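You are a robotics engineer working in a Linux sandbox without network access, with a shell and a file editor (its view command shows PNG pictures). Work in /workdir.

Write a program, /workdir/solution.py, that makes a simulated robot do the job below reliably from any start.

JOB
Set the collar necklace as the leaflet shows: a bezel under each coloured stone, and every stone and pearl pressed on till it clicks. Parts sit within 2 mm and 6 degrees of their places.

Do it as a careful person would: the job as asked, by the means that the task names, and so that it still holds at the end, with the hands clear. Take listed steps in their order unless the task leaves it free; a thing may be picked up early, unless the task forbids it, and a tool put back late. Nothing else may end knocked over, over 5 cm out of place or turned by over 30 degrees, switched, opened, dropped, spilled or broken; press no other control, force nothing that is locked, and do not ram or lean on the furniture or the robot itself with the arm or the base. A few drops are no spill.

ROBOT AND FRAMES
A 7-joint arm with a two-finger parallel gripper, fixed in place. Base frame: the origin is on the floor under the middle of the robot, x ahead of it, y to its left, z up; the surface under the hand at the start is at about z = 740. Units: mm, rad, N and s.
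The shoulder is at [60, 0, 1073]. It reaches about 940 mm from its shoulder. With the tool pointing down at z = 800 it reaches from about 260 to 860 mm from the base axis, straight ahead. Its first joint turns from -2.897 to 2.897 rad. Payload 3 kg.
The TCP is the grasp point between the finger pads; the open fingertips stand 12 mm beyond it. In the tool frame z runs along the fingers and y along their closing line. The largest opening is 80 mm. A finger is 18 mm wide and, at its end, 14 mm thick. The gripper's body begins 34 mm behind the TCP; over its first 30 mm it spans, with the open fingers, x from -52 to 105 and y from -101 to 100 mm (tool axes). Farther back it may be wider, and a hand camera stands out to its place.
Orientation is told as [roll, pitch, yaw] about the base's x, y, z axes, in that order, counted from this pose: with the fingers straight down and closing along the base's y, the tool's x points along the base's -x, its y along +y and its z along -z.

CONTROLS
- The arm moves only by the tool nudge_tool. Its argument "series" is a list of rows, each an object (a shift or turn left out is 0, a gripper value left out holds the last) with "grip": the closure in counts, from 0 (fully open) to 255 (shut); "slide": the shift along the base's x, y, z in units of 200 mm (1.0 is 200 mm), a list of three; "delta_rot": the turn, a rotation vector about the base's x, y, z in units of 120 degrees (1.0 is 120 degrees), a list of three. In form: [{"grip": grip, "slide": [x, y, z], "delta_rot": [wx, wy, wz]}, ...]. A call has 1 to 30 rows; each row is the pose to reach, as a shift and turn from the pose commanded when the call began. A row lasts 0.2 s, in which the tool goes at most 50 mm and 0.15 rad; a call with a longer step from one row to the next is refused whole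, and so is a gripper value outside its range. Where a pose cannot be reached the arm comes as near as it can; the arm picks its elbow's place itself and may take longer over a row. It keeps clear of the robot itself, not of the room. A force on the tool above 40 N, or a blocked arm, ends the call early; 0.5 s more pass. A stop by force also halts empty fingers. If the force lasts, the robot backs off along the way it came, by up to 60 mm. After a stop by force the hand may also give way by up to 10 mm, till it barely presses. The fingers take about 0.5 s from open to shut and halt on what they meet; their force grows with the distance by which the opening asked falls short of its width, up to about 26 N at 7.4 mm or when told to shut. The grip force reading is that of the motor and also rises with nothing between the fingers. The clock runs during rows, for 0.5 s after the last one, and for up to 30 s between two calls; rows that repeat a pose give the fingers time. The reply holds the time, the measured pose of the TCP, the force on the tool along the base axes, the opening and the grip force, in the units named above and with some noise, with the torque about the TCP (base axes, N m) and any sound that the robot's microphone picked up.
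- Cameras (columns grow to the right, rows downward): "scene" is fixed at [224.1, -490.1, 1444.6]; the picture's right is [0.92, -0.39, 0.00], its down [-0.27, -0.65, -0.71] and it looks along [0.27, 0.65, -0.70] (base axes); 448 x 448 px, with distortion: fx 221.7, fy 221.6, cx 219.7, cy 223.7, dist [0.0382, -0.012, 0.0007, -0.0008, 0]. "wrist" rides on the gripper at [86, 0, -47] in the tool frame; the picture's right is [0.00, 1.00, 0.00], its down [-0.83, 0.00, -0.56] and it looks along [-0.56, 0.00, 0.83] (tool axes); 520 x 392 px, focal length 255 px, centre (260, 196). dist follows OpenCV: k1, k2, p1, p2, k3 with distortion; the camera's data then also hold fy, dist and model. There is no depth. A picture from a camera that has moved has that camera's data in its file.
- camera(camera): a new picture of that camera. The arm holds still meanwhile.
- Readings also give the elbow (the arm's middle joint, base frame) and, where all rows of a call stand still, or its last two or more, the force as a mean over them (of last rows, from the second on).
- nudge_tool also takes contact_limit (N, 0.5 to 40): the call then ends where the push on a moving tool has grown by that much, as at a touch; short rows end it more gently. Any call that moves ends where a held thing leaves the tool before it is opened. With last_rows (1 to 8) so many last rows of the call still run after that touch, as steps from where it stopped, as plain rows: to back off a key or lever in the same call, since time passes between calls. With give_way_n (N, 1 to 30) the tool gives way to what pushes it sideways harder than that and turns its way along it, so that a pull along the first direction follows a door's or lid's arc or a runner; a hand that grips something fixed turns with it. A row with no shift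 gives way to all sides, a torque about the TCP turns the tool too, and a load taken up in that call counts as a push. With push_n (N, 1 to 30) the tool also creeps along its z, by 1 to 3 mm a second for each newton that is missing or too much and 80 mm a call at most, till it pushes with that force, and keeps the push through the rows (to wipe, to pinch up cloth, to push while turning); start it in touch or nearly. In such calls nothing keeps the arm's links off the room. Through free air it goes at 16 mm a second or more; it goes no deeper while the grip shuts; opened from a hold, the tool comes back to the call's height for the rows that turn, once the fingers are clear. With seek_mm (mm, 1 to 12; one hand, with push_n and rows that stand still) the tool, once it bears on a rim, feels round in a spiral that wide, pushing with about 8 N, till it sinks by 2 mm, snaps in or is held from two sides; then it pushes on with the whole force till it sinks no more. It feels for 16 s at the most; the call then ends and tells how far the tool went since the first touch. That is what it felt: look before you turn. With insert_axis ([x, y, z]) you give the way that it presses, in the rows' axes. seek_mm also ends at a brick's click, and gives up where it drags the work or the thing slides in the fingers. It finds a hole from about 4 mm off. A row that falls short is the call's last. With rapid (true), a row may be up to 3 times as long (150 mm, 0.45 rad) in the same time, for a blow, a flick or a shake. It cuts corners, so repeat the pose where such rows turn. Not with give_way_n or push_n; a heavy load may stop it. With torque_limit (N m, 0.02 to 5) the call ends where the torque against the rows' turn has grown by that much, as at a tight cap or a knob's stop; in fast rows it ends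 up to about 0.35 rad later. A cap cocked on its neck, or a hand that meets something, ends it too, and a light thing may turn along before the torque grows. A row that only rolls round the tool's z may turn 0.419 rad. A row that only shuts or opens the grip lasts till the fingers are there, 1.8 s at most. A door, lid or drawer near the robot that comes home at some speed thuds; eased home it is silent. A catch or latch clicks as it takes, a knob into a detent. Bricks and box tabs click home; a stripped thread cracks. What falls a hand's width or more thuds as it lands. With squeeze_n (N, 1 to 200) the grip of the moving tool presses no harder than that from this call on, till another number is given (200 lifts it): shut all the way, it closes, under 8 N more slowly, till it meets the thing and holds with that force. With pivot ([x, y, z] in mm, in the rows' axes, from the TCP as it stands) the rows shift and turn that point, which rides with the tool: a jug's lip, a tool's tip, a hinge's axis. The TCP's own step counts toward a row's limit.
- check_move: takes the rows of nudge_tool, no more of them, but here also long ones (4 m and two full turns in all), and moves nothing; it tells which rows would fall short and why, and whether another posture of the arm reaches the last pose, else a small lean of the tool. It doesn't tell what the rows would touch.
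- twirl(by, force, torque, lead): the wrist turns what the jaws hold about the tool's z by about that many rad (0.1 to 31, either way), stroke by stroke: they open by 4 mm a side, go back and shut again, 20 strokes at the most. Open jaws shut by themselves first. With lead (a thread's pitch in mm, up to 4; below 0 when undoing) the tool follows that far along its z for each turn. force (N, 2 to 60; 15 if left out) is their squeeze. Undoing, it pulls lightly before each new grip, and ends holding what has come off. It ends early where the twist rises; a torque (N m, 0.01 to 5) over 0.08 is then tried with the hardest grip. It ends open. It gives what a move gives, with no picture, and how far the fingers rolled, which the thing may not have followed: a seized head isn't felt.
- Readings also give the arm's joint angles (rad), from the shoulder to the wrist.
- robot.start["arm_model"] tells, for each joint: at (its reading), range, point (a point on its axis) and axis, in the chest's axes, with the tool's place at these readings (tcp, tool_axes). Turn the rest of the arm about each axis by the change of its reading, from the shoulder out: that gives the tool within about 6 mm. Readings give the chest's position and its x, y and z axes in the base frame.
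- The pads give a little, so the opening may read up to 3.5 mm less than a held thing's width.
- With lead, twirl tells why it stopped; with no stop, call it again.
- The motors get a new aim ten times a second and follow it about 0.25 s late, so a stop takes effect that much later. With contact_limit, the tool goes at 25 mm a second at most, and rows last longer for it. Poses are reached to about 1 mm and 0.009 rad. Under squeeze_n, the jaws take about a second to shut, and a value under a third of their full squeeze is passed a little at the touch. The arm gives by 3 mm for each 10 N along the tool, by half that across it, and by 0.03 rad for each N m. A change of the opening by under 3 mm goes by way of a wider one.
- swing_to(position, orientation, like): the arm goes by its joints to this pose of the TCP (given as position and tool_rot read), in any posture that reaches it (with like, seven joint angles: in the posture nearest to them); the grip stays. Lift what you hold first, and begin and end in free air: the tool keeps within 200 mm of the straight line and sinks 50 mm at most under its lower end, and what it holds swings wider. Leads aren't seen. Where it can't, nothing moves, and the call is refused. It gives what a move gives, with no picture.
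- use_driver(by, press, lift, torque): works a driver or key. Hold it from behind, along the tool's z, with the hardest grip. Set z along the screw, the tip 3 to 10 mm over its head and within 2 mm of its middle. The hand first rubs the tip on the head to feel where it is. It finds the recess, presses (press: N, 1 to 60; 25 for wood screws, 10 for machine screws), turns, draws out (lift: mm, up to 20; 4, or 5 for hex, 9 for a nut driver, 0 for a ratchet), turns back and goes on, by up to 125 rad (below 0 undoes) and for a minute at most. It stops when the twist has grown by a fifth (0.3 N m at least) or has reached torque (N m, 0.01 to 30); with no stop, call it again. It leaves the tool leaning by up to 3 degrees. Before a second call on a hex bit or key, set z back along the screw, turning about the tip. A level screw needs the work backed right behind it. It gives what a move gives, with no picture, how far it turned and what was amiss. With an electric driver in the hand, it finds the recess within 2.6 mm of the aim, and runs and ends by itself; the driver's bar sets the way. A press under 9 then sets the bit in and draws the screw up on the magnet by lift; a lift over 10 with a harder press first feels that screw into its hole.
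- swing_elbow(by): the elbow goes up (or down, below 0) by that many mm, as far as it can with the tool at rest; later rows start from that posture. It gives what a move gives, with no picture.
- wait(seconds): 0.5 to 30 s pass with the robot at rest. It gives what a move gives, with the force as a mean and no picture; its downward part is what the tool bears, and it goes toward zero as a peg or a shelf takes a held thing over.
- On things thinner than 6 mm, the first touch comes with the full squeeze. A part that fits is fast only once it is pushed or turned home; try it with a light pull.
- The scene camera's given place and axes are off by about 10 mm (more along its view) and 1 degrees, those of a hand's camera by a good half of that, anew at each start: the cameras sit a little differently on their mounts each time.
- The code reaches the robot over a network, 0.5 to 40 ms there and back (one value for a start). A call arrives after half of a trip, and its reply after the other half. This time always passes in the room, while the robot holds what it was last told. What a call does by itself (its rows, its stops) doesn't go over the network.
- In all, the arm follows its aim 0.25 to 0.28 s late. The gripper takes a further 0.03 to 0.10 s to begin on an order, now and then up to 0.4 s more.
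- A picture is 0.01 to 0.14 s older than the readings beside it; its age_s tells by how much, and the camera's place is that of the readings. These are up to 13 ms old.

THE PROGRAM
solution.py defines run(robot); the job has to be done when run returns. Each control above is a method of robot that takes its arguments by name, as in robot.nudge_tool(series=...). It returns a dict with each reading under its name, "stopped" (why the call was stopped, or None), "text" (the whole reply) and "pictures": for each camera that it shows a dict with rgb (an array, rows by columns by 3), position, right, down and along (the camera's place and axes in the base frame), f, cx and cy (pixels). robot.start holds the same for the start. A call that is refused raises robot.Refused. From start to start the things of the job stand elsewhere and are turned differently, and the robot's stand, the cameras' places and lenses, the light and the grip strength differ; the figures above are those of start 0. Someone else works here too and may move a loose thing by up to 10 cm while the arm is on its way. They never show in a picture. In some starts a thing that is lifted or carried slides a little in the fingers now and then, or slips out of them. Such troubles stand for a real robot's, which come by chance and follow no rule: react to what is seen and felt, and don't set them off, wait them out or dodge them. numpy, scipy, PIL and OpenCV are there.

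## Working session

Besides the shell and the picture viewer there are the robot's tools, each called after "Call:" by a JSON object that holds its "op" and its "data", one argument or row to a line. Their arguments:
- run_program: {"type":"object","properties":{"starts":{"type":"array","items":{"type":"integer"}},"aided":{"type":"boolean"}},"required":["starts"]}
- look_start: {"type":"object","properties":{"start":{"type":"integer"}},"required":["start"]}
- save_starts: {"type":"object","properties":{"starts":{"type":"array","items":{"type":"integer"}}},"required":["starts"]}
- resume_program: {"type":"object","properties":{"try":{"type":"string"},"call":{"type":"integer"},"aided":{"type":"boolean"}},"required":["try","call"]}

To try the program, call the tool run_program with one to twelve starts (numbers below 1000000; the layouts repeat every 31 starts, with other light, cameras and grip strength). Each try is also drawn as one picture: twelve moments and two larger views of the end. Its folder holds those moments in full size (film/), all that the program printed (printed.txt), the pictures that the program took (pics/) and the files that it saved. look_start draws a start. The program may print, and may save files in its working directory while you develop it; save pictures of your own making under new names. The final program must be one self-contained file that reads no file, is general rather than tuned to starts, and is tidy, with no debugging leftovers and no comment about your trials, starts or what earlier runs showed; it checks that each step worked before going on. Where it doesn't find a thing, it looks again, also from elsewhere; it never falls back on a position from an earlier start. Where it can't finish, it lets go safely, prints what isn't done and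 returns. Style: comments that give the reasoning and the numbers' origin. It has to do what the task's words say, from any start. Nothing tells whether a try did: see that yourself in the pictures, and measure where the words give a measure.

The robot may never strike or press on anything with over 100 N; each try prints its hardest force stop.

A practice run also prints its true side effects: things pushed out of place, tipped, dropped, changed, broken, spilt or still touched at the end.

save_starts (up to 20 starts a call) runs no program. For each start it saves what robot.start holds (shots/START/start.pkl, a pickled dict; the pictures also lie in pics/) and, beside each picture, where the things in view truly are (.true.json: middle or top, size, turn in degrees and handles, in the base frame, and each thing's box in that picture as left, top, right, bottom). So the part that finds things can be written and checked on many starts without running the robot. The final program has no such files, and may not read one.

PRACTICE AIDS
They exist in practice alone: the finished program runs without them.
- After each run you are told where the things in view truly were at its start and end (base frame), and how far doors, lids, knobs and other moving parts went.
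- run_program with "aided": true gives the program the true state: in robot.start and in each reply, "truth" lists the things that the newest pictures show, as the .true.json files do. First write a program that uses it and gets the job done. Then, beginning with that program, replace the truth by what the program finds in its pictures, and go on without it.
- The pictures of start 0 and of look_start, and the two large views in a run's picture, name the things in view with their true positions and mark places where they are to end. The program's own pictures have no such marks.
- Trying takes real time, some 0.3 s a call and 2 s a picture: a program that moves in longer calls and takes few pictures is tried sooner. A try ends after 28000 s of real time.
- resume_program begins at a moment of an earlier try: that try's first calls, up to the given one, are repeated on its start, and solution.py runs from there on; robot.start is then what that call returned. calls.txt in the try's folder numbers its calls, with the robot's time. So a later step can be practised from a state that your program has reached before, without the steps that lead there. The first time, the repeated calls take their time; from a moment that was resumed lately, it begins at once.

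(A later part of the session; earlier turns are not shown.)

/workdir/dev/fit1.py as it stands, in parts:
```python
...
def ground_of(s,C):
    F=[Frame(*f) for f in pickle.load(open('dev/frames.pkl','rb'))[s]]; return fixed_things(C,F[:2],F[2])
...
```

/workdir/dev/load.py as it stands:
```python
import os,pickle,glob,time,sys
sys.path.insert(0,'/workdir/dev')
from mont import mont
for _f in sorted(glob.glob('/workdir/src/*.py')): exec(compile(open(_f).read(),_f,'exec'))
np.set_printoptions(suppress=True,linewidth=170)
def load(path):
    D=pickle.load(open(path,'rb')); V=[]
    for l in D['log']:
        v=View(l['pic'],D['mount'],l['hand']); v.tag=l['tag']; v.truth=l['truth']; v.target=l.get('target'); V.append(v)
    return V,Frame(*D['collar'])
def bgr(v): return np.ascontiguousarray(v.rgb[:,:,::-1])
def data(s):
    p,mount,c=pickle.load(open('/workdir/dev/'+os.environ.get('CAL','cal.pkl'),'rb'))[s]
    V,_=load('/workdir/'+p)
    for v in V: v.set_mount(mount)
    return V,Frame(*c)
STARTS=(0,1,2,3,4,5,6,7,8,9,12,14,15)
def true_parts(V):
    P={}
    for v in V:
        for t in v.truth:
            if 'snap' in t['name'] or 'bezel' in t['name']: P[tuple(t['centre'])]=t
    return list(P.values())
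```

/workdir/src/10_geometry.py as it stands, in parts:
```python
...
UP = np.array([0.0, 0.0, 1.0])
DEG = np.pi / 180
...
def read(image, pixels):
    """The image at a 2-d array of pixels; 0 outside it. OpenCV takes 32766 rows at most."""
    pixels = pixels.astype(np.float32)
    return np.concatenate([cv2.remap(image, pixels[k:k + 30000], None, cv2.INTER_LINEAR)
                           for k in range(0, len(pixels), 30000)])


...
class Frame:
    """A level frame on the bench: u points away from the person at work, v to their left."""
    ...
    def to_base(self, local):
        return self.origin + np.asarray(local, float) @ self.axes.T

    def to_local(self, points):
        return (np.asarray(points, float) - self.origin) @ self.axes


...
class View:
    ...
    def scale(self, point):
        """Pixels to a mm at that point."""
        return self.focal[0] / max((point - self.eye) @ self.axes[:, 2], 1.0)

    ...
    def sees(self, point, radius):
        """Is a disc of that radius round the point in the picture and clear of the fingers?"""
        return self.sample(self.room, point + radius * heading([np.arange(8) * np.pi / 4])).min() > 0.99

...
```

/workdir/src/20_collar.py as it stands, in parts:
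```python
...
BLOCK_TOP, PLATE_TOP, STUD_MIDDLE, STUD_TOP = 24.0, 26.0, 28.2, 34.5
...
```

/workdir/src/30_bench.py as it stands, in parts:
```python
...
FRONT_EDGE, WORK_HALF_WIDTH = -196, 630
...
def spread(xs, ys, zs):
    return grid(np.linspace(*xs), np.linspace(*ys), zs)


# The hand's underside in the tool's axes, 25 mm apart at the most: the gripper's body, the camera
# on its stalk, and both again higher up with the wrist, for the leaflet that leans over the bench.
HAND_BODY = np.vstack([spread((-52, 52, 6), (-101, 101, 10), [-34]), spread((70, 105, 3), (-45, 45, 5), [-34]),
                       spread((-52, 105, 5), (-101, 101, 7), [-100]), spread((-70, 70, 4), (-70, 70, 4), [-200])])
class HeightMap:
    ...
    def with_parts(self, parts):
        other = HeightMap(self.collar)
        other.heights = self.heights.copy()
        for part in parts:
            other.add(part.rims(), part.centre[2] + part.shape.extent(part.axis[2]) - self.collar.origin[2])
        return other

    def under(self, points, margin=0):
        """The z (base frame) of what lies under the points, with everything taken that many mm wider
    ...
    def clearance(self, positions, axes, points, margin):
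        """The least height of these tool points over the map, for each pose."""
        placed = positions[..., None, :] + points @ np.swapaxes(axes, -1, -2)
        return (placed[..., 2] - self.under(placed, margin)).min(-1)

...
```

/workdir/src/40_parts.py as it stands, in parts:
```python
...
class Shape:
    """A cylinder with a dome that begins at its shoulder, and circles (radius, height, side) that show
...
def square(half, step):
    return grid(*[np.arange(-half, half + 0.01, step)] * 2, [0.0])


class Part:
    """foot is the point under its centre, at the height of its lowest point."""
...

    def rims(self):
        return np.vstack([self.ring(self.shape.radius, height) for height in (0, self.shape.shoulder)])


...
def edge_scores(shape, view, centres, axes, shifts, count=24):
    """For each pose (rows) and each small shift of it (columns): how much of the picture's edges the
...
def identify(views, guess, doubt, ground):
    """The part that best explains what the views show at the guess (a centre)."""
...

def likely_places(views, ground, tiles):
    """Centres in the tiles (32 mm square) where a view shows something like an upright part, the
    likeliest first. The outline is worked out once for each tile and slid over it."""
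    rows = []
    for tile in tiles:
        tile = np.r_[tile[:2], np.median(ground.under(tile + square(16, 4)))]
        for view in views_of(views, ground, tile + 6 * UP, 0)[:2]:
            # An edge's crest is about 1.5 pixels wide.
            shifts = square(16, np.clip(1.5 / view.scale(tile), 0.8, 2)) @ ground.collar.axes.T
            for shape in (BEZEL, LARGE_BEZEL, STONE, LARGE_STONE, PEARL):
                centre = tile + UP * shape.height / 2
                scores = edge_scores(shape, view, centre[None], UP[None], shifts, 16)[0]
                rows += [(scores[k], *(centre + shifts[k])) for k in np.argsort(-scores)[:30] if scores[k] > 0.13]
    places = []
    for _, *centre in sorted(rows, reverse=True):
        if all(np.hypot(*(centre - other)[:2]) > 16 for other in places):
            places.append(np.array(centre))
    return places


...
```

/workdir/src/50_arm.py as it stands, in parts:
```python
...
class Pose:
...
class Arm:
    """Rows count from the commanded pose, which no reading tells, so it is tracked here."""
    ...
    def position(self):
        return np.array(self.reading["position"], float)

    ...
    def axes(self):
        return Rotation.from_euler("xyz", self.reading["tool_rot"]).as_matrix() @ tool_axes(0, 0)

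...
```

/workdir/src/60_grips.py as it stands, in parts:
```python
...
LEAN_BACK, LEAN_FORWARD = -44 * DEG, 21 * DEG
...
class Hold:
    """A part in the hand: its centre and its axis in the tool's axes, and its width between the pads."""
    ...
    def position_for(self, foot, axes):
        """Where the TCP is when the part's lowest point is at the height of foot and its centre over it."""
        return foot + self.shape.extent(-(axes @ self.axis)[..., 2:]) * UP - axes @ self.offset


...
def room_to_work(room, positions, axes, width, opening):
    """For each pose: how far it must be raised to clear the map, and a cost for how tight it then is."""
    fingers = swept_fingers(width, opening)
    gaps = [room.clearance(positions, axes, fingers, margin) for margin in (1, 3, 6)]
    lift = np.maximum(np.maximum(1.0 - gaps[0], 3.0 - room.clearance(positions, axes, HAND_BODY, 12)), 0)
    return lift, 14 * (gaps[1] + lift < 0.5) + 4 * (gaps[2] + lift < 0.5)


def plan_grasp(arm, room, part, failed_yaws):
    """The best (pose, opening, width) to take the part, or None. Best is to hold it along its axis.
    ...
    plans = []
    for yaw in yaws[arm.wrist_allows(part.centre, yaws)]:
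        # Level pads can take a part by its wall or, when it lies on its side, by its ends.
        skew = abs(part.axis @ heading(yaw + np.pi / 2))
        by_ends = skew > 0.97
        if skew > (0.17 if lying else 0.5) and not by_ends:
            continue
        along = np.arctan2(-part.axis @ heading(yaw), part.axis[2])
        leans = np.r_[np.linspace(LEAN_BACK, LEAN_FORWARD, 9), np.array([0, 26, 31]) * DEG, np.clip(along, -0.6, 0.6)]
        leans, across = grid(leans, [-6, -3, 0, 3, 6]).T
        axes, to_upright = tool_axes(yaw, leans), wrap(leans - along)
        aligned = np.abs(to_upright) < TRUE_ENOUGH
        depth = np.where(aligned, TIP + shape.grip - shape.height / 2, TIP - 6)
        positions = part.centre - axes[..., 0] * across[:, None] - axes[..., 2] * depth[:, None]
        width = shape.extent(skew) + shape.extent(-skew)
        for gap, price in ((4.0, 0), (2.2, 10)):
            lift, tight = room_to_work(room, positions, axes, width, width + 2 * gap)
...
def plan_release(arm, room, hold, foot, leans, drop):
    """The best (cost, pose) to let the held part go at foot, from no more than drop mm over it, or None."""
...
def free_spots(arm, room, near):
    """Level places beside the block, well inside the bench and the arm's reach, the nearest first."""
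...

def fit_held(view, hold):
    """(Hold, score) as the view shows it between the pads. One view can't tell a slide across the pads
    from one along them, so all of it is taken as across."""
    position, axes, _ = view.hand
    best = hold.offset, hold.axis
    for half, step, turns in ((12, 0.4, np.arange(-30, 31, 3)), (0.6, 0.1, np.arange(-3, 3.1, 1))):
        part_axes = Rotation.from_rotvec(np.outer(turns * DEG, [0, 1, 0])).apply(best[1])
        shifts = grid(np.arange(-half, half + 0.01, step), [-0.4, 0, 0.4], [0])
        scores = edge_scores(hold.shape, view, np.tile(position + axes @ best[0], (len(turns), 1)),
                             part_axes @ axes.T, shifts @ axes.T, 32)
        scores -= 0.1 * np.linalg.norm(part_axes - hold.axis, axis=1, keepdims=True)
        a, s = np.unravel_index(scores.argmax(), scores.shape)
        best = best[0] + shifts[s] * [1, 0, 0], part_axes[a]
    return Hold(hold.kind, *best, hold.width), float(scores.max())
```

View /workdir/view/a.png

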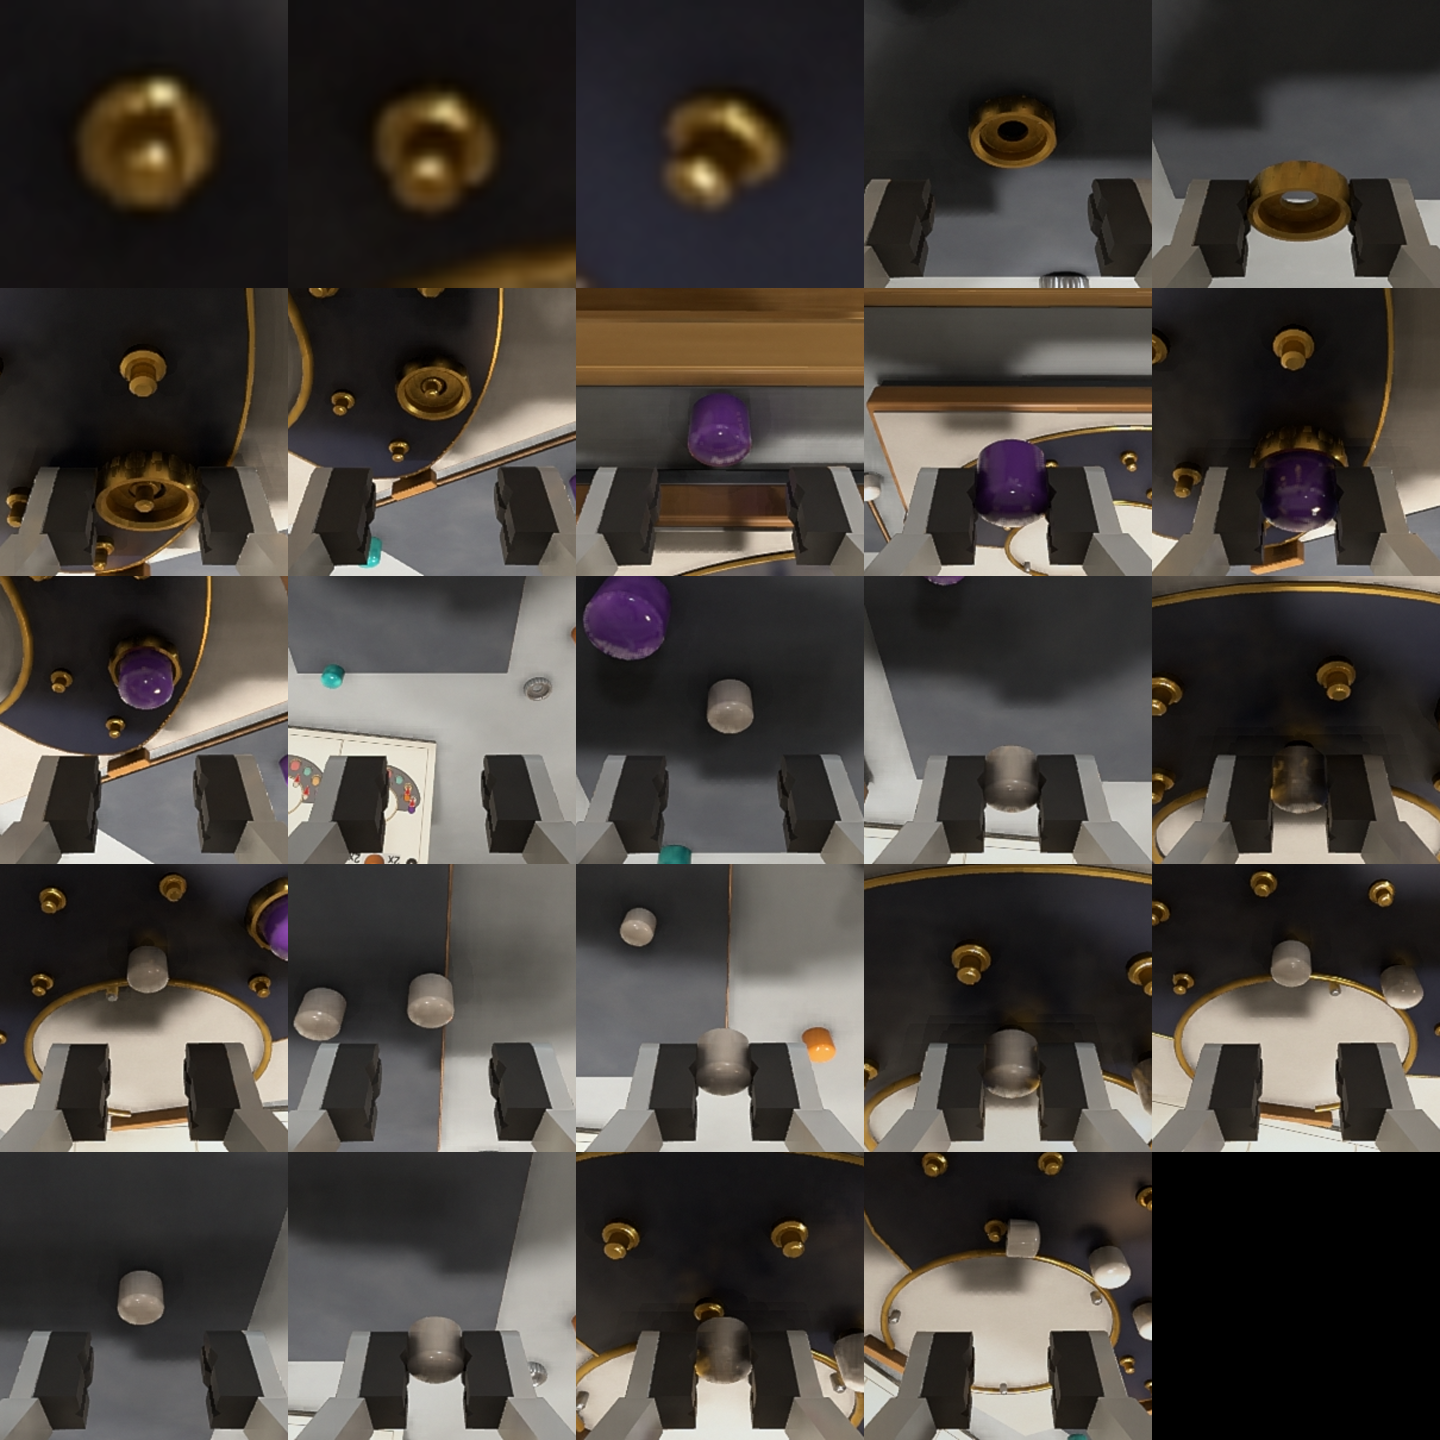

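```bash
cd /workdir && python3 - <<'E'
import re
def sub(f,a,b):
    s=open(f).read(); assert s.count(a)==1,(f,a,s.count(a)); open(f,'w').write(s.replace(a,b))
sub('src/30_bench.py','''# The hand's underside in the tool's axes, 25 mm apart at the most: the gripper's body, the camera
# on its stalk, and both again higher up with the wrist, for the leaflet that leans over the bench.
HAND_BODY = np.vstack([spread((-52, 52, 6), (-101, 101, 10), [-34]), spread((70, 105, 3), (-45, 45, 5), [-34]),''',
'''# The hand's underside in the tool's axes, too dense for a pearl to pass between: the gripper's body,
# the camera on its stalk, and both again higher up with the wrist, for the leaflet that stands tall.
HAND_BODY = np.vstack([spread((-52, 52, 7), (-101, 101, 15), [-34]), spread((70, 105, 3), (-45, 45, 7), [-34]),''')
sub('src/60_grips.py','''    lift = np.maximum(np.maximum(1.0 - gaps[0], 3.0 - room.clearance(positions, axes, HAND_BODY, 12)), 0)
    return lift, 14 * (gaps[1] + lift < 0.5) + 4 * (gaps[2] + lift < 0.5)''',
'''    body = [room.clearance(positions, axes, HAND_BODY, margin) for margin in (3, 12)]
    lift = np.maximum(np.maximum(1.0 - gaps[0], 2.5 - body[0]), 0)
    return lift, 14 * (gaps[1] + lift < 0.5) + 4 * (gaps[2] + lift < 0.5) + 8 * (body[1] + lift < 2)''')
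sub('src/60_grips.py','np.array([0, 26, 31]) * DEG','np.array([0, 8, 26, 31]) * DEG')
sub('src/60_grips.py','''def fit_held(''','''def plan_set_down(arm, room, hold):
    """(pose, foot) to stand the held part on a free spot, as upright as the hand can lean, or None."""
    leans = np.clip(hold.upright_lean, LEAN_BACK - 4 * DEG, LEAN_FORWARD + 8 * DEG) * np.array([1, 0.9, 0.75, 0.55, 0.3])
    plans, tried = [], []
    for spot in free_spots(arm, room, arm.position):
        way = np.linalg.norm(spot - arm.position) / 40
        if any(way + 12 > cost for cost, _, _ in plans):
            break
        if all(np.linalg.norm(spot - other) > 35 for other in tried):
            tried.append(spot)
            plan = plan_release(arm, room, hold, spot, leans, 6)
            plans += [(plan[0] + way, plan[1], spot)] if plan else []
    return min(plans, key=lambda plan: plan[0])[1:] if plans else None


def fit_held(''')
sub('src/40_parts.py','''def likely_places(views, ground, tiles):
    """Centres in the tiles (32 mm square) where a view shows something like an upright part, the
    likeliest first. The outline is worked out once for each tile and slid over it."""
    rows = []
    for tile in tiles:
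        tile = np.r_[tile[:2], np.median(ground.under(tile + square(16, 4)))]
        for view''','''def tiles_at(ground, middles, highest):
    """Tiles, 32 mm square, round the middles: one on each level of the ground that fills a tenth of the
    square and is no higher than that over the bench."""
    tiles = []
    for middle in middles[ground.collar.to_local(middles)[:, 0] > FRONT_EDGE - 16]:
        levels, cells = np.unique(ground.under(middle + square(16, 4) @ ground.collar.axes.T), return_counts=True)
        tiles += [np.r_[middle[:2], z] for z in levels[(cells > 8) & (levels < ground.collar.origin[2] + highest)]]
    return tiles


def likely_places(views, ground, tiles):
    """Centres in the tiles where a view shows something like an upright part, the likeliest first.
    The outline is worked out once for each tile and slid over it."""
    rows = []
    for tile in tiles:
        for view''')
sub('src/40_parts.py','''            shifts = square(16, np.clip(1.5 / view.scale(tile), 0.8, 2)) @ ground.collar.axes.T
''','''            shifts = square(16, np.clip(1.5 / view.scale(tile), 0.8, 2)) @ ground.collar.axes.T
            shifts = shifts[ground.under(tile + shifts, -3) < tile[2] + 8]
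''')
sub('src/40_parts.py','''    def rims(self):
''','''    def shows_in(self, view):
        """The score of its outline in that one view, which may be half a mm out."""
        return edge_scores(self.shape, view, self.centre[None], self.axis[None], square(0.6, 0.3)).max()

    def rims(self):
''')
s=open('src/40_parts.py').read()
s+='''

# What shows of a bare stud, each with the height of its underside over the bench.
FLANGE, POST = (Shape(4.3, 2.0, 2.0, 0), PLATE_TOP), (Shape(2.0, 5.5, 6.5, 0), PLATE_TOP + 1.6)


def fit_collar(view, collar, landmarks, half, step, turns):
    """(score, Frame) where the landmarks, as [(shape, centre in the collar's frame)], best fit the view."""
    shifts, best = square(half, step), (0.0, collar)
    seen = [(shape, centre) for shape, centre in landmarks if view.sees(collar.to_base(centre), shape.radius)]
    for turn in turns if seen else ():
        turned = Frame(*collar.origin, collar.yaw + turn)
        scores = np.mean([edge_scores(shape, view, turned.to_base(centre)[None], UP[None], shifts)[0]
                          for shape, centre in seen], 0)
        if scores.max() > best[0]:
            best = float(scores.max()), Frame(*(collar.origin + shifts[scores.argmax()]), turned.yaw)
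    return best
'''
open('src/40_parts.py','w').write(s)
E
cat > dev/plan.py <<'E'
exec(open('dev/fit1.py').read().split("if __name__")[0])
class R: pass
for s in STARTS:
    V,C=data(s); G=ground_of(s,C); r=R(); r.start=pickle.load(open(f'shots/{s}/start.pkl','rb')); arm=Arm(r); arm.aim=Pose([0,0,0],C.yaw)
    K={'bezel':'gold bezel','large bezel':'large gold bezel','snap stone':'teal stone','large snap stone':'red stone','snap pearl':'pearl'}
    parts=[]
    for t in true_parts(V):
        c=np.array(t['centre']); p=None
        if t['tilt']:
            vs=[v for v in V if v.target and v.target['centre']==t['centre']]
            if vs: p=identify(vs,c,3,G)
        parts.append(p or Part(K[t['name']],np.r_[c[:2],max(740,t['foot_top_z'][0])]))
    t0=time.time(); n=0
    for p in parts:
        arm.aim=Pose([0,0,0],C.yaw)
        room=G.with_parts([q for q in parts if q is not p]); pl=plan_grasp(arm,room,p,[])
        if pl is None: print(s,p.kind,C.to_local(p.centre).round(),round(p.tilt/DEG),'NO PLAN'); continue
        P,op,w=pl; h=Hold(p.kind,(p.centre-P.position)@P.axes,p.axis@P.axes,w)
        if h.is_true and p.tilt<.1 and op-w>7: n+=1; continue
        o=''
        if not h.is_true:
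            arm.aim=P; arm.reading=dict(position=P.position); t1=time.time(); d=plan_set_down(arm,room,h)
            o='NO SPOT' if d is None else f"-> {C.to_local(d[1]).round()} yaw {(d[0].yaw-C.yaw)/DEG:.0f} lean {d[0].lean/DEG:.0f} drop {d[0].position[2]-h.position_for(d[1],d[0].axes)[2]:.1f} {time.time()-t1:.1f}s"
        print(s,p.kind[-6:],C.to_local(p.centre).round()[:2],'tilt',round(p.tilt/DEG),'yaw',round((P.yaw-C.yaw)/DEG),'lean',round(P.lean/DEG),'gap',round((op-w)/2,1),'off',h.offset.round(1)[::2],'need',round(h.upright_lean/DEG),'skew',h.axis[1].round(2),o)
    print(s,'plain',n,round((time.time()-t0)/len(parts),2))
E
timeout 550 python3 dev/plan.py
```

```text
0  bezel [  69. -265.] tilt 20 yaw 0 lean -28 gap 4.0 off [-0.  10.5] need -8 skew 0.03 -> [  29. -265.    6.] yaw 0 lean -8 drop 0.0 0.4s
0 pearl [ -48. -162.] tilt 17 yaw 88 lean -11 gap 4.0 off [-0.2  9.3] need 6 skew -0.0 
0 plain 16 1.15
1  bezel [  65. -175.] tilt 20 yaw 0 lean 0 gap 4.0 off [ 0.  11.1] need 19 skew 0.14 -> [  29. -220.    6.] yaw -10 lean 19 drop 0.0 0.4s
1  bezel [-157.  284.] tilt 16 yaw 15 lean 8 gap 4.0 off [ 0.2 11.6] need -7 skew -0.02 -> [-106.  280.    6.] yaw 15 lean -7 drop 0.0 0.5s
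1 pearl [-151.  331.] tilt 90 yaw 2 lean 26 gap 4.0 off [ 2.3 10.7] need -64 skew -0.0 -> [-106.  325.    6.] yaw 2 lean -43 drop 1.0 1.1s
1 plain 15 1.19
2  bezel [122. 355.] tilt 0 yaw 0 lean 21 gap 4.0 off [ 2.3 12. ] need 21 skew 0.0 -> [ 29. 340.   6.] yaw -20 lean 21 drop 0.0 0.2s
2  bezel [-153. -382.] tilt 17 yaw 39 lean 17 gap 4.0 off [-0.  10.5] need 0 skew -0.0 
2  bezel [ 128. -439.] tilt 0 yaw 0 lean 13 gap 4.0 off [ 1.2 11.3] need 13 skew 0.0 -> [  29. -430.    0.] yaw 0 lean 13 drop 0.0 0.2s
2  stone [ 14. 161.] tilt 21 yaw 85 lean 13 gap 4.0 off [-0. 10.] need -8 skew -0.0 
2 gold bezel [-173. -298.    3.] 0 NO PLAN
2 gold bezel [-171. -309.    3.] 0 NO PLAN
2 plain 13 0.78
3  bezel [-54. 392.] tilt 14 yaw 90 lean 5 gap 4.0 off [0.1 7.1] need 19 skew 0.02 -> [-106.  415.    0.] yaw 90 lean 6 drop 0.3 0.5s
3  bezel [  67. -300.] tilt 25 yaw -1 lean 0 gap 4.0 off [ 0.  10.1] need 25 skew 0.0 -> [  29. -295.    6.] yaw -1 lean 19 drop 0.8 0.2s
3  stone [-147.  163.] tilt 21 yaw 87 lean 8 gap 4.0 off [0.1 6.6] need -13 skew 0.0 -> [-106.  205.    6.] yaw 87 lean -13 drop 0.0 0.2s
3  stone [123. 228.] tilt 0 yaw 165 lean -36 gap 4.0 off [-1.5  8.1] need -36 skew 0.0 -> [-61. 250.   6.] yaw 155 lean -36 drop 0.0 0.4s
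3 pearl [ 45. 310.] tilt 0 yaw 0 lean 13 gap 4.0 off [0.5 8.3] need 13 skew 0.0 -> [ -1. 235.   6.] yaw 0 lean 13 drop 0.0 0.3s
3 pearl [  91. -395.] tilt 0 yaw 0 lean 21 gap 4.0 off [1.2 9.1] need 21 skew 0.0 -> [  14. -340.    6.] yaw -20 lean 21 drop 0.0 0.3s
3 plain 12 0.98
4  bezel [  59. -172.] tilt 21 yaw 90 lean -21 gap 4.0 off [-0.5 11.8] need 0 skew -0.02 
4  stone [-150.  183.] tilt 26 yaw -7 lean 26 gap 4.0 off [-0. 10.] need 0 skew 0.0 
4  stone [132. 348.] tilt 0 yaw 15 lean 8 gap 4.0 off [-0.  6.] need 8 skew 0.0 -> [ 29. 325.   6.] yaw -15 lean 8 drop 0.0 0.3s
4 pearl [108. 405.] tilt 0 yaw 15 lean 13 gap 4.0 off [0.5 8.3] need 13 skew 0.0 -> [ -1. 415.   0.] yaw 15 lean 13 drop 0.0 0.3s
4 plain 14 1.06
5  bezel [  68. -334.] tilt 18 yaw 5 lean 5 gap 4.0 off [ 0.5 12.4] need 22 skew 0.0 -> [  14. -340.    6.] yaw 5 lean 20 drop 0.0 0.3s
5  bezel [ 120. -292.] tilt 0 yaw 0 lean 21 gap 4.0 off [ 2.3 12. ] need 21 skew 0.0 -> [  29. -265.    6.] yaw -10 lean 21 drop 0.0 0.4s
5  stone [119. 268.] tilt 0 yaw -15 lean 13 gap 4.0 off [0.1 6.3] need 13 skew 0.0 -> [ 29. 280.   6.] yaw -15 lean 13 drop 0.0 0.4s
5  stone [ 47. 438.] tilt 0 yaw 15 lean 13 gap 4.0 off [0.1 6.3] need 13 skew 0.0 -> [-31. 415.   0.] yaw 15 lean 13 drop 0.0 0.3s
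5  stone [-160. -175.] tilt 8 yaw 15 lean 8 gap 4.0 off [0.  9.5] need 0 skew 0.0 
5  stone [ 107. -412.] tilt 0 yaw 150 lean -28 gap 4.0 off [1.4 9. ] need -28 skew 0.0 -> [  14. -340.    6.] yaw 150 lean -28 drop 0.0 0.3s
5 pearl [ 32. 141.] tilt 166 yaw 90 lean 5 gap 4.0 off [6.1 6.9] need -162 skew -0.05 -> [-16. 205.   6.] yaw 90 lean -36 drop 5.7 1.6s
5 plain 11 1.08
6  bezel [-127. -175.] tilt 23 yaw -7 lean 23 gap 4.0 off [-0.  10.6] need 0 skew -0.0 
6  bezel [ 12. 407.] tilt 0 yaw 45 lean 21 gap 2.2 off [7.5 9.9] need 21 skew 0.0 -> [-46. 340.   6.] yaw 45 lean 21 drop 0.0 0.3s
6  stone [125. 234.] tilt 0 yaw 15 lean 13 gap 4.0 off [0.3 7.4] need 13 skew 0.0 -> [ 29. 235.   6.] yaw 15 lean 13 drop 0.0 0.3s
6  stone [ -19. -383.] tilt 21 yaw 85 lean 21 gap 4.0 off [-0.   9.5] need 0 skew -0.0 
6  stone [115. 329.] tilt 0 yaw 195 lean -36 gap 4.0 off [-1.5  8.1] need -36 skew 0.0 -> [ 29. 250.   6.] yaw 175 lean -36 drop 0.0 0.3s
6 pearl [-134. -364.] tilt 90 yaw -4 lean 26 gap 4.0 off [ 2.3 10.7] need -64 skew -0.0 -> [ -31. -445.    0.] yaw -4 lean -36 drop 0.0 1.3s
6 plain 12 0.93
7  bezel [ -68. -383.] tilt 14 yaw 87 lean 14 gap 4.0 off [ 0.  10.6] need 0 skew 0.0 
7  bezel [-143.  220.] tilt 20 yaw -5 lean 20 gap 4.0 off [-0.  10.5] need 0 skew -0.0 
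7 pearl [  68. -386.] tilt 95 yaw 90 lean 26 gap 4.0 off [ 2.1 10.4] need -69 skew -0.04 -> [ -61. -310.    6.] yaw 90 lean -43 drop 0.7 1.1s
7 plain 15 0.68
8  bezel [ 71. 264.] tilt 20 yaw 6 lean -3 gap 4.0 off [-0.3 10.9] need 17 skew 0.0 -> [ 29. 265.   6.] yaw 6 lean 12 drop 0.0 0.2s
8  bezel [  71. -381.] tilt 7 yaw -90 lean -7 gap 4.0 off [ 3.  10.6] need 0 skew 0.03 
8  bezel [135. 307.] tilt 0 yaw 0 lean 21 gap 4.0 off [ 2.3 12. ] need 21 skew 0.0 -> [ 29. 310.   6.] yaw 30 lean 21 drop 0.0 0.2s
8  stone [ 86. 425.] tilt 0 yaw 210 lean -28 gap 4.0 off [-2.7 11.1] need -28 skew 0.0 -> [ 14. 340.   6.] yaw 210 lean -28 drop 0.0 0.2s
8 plain 13 0.57
9  bezel [-128.  169.] tilt 24 yaw 85 lean 5 gap 4.0 off [ 0.4 10.4] need -19 skew -0.0 -> [-106.  205.    6.] yaw 85 lean -14 drop 0.3 0.2s
9  stone [  72. -213.] tilt 23 yaw 0 lean -23 gap 4.0 off [-0. 10.] need 0 skew -0.0 
9 plain 14 0.54
12  bezel [-156. -199.] tilt 11 yaw 0 lean 11 gap 4.0 off [-0.  10.5] need 0 skew -0.03 
12  bezel [-122.  386.] tilt 18 yaw 91 lean -18 gap 4.0 off [-0.  10.6] need 0 skew 0.0 
12 plain 18 0.5
14  bezel [-147. -376.] tilt 20 yaw 15 lean 20 gap 4.0 off [ 0.  10.6] need 0 skew -0.0 
14  bezel [ 69. 347.] tilt 0 yaw 15 lean 13 gap 4.0 off [ 1.2 11.3] need 13 skew 0.0 -> [ 14. 295.   6.] yaw 15 lean 13 drop 0.0 0.2s
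14  stone [  76. -367.] tilt 20 yaw -3 lean 0 gap 4.0 off [-3.   7.7] need 20 skew -0.0 -> [  29. -340.    6.] yaw -3 lean 18 drop 0.0 0.2s
14 pearl [-136.  152.] tilt 90 yaw 81 lean 8 gap 4.0 off [ 3.6 10.2] need -82 skew 0.0 -> [-91. 205.   6.] yaw 81 lean -36 drop 0.1 1.0s
14 plain 14 0.62
15  bezel [ 136. -346.] tilt 0 yaw 15 lean 21 gap 4.0 off [ 2.3 12. ] need 21 skew 0.0 -> [  29. -340.    6.] yaw 15 lean 21 drop 0.0 0.2s
15  bezel [  71. -280.] tilt 17 yaw 15 lean -11 gap 4.0 off [-3.3 11.9] need 5 skew -0.09 -> [  29. -235.    6.] yaw 25 lean 5 drop 0.0 0.2s
15  bezel [  34. -164.] tilt 24 yaw 91 lean -20 gap 4.0 off [ 0.  10.6] need 4 skew 0.0 
15  stone [-135.  165.] tilt 26 yaw 90 lean 5 gap 4.0 off [0.  6.5] need -21 skew -0.0 -> [-106.  205.    6.] yaw 90 lean -19 drop 0.3 0.4s
15  stone [105. 293.] tilt 0 yaw -15 lean 21 gap 4.0 off [ 1.7 10.4] need 21 skew 0.0 -> [ 29. 250.   6.] yaw 5 lean 21 drop 0.0 0.3s
15 pearl [ -88. -155.] tilt 96 yaw -77 lean 5 gap 4.0 off [ 0.4 10.5] need -91 skew 0.0 -> [ -91. -340.    6.] yaw -87 lean -48 drop 0.0 0.9s
15 pearl [ 53. 159.] tilt 90 yaw 94 lean 8 gap 4.0 off [ 0.6 10.3] need -82 skew -0.0 -> [-46. 205.   6.] yaw 94 lean -43 drop 0.0 1.2s
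15 pearl [ 89. 344.] tilt 0 yaw 15 lean 21 gap 4.0 off [1.2 9.1] need 21 skew 0.0 -> [ -1. 310.   6.] yaw 15 lean 21 drop 0.0 0.2s
15 plain 10 0.74
```

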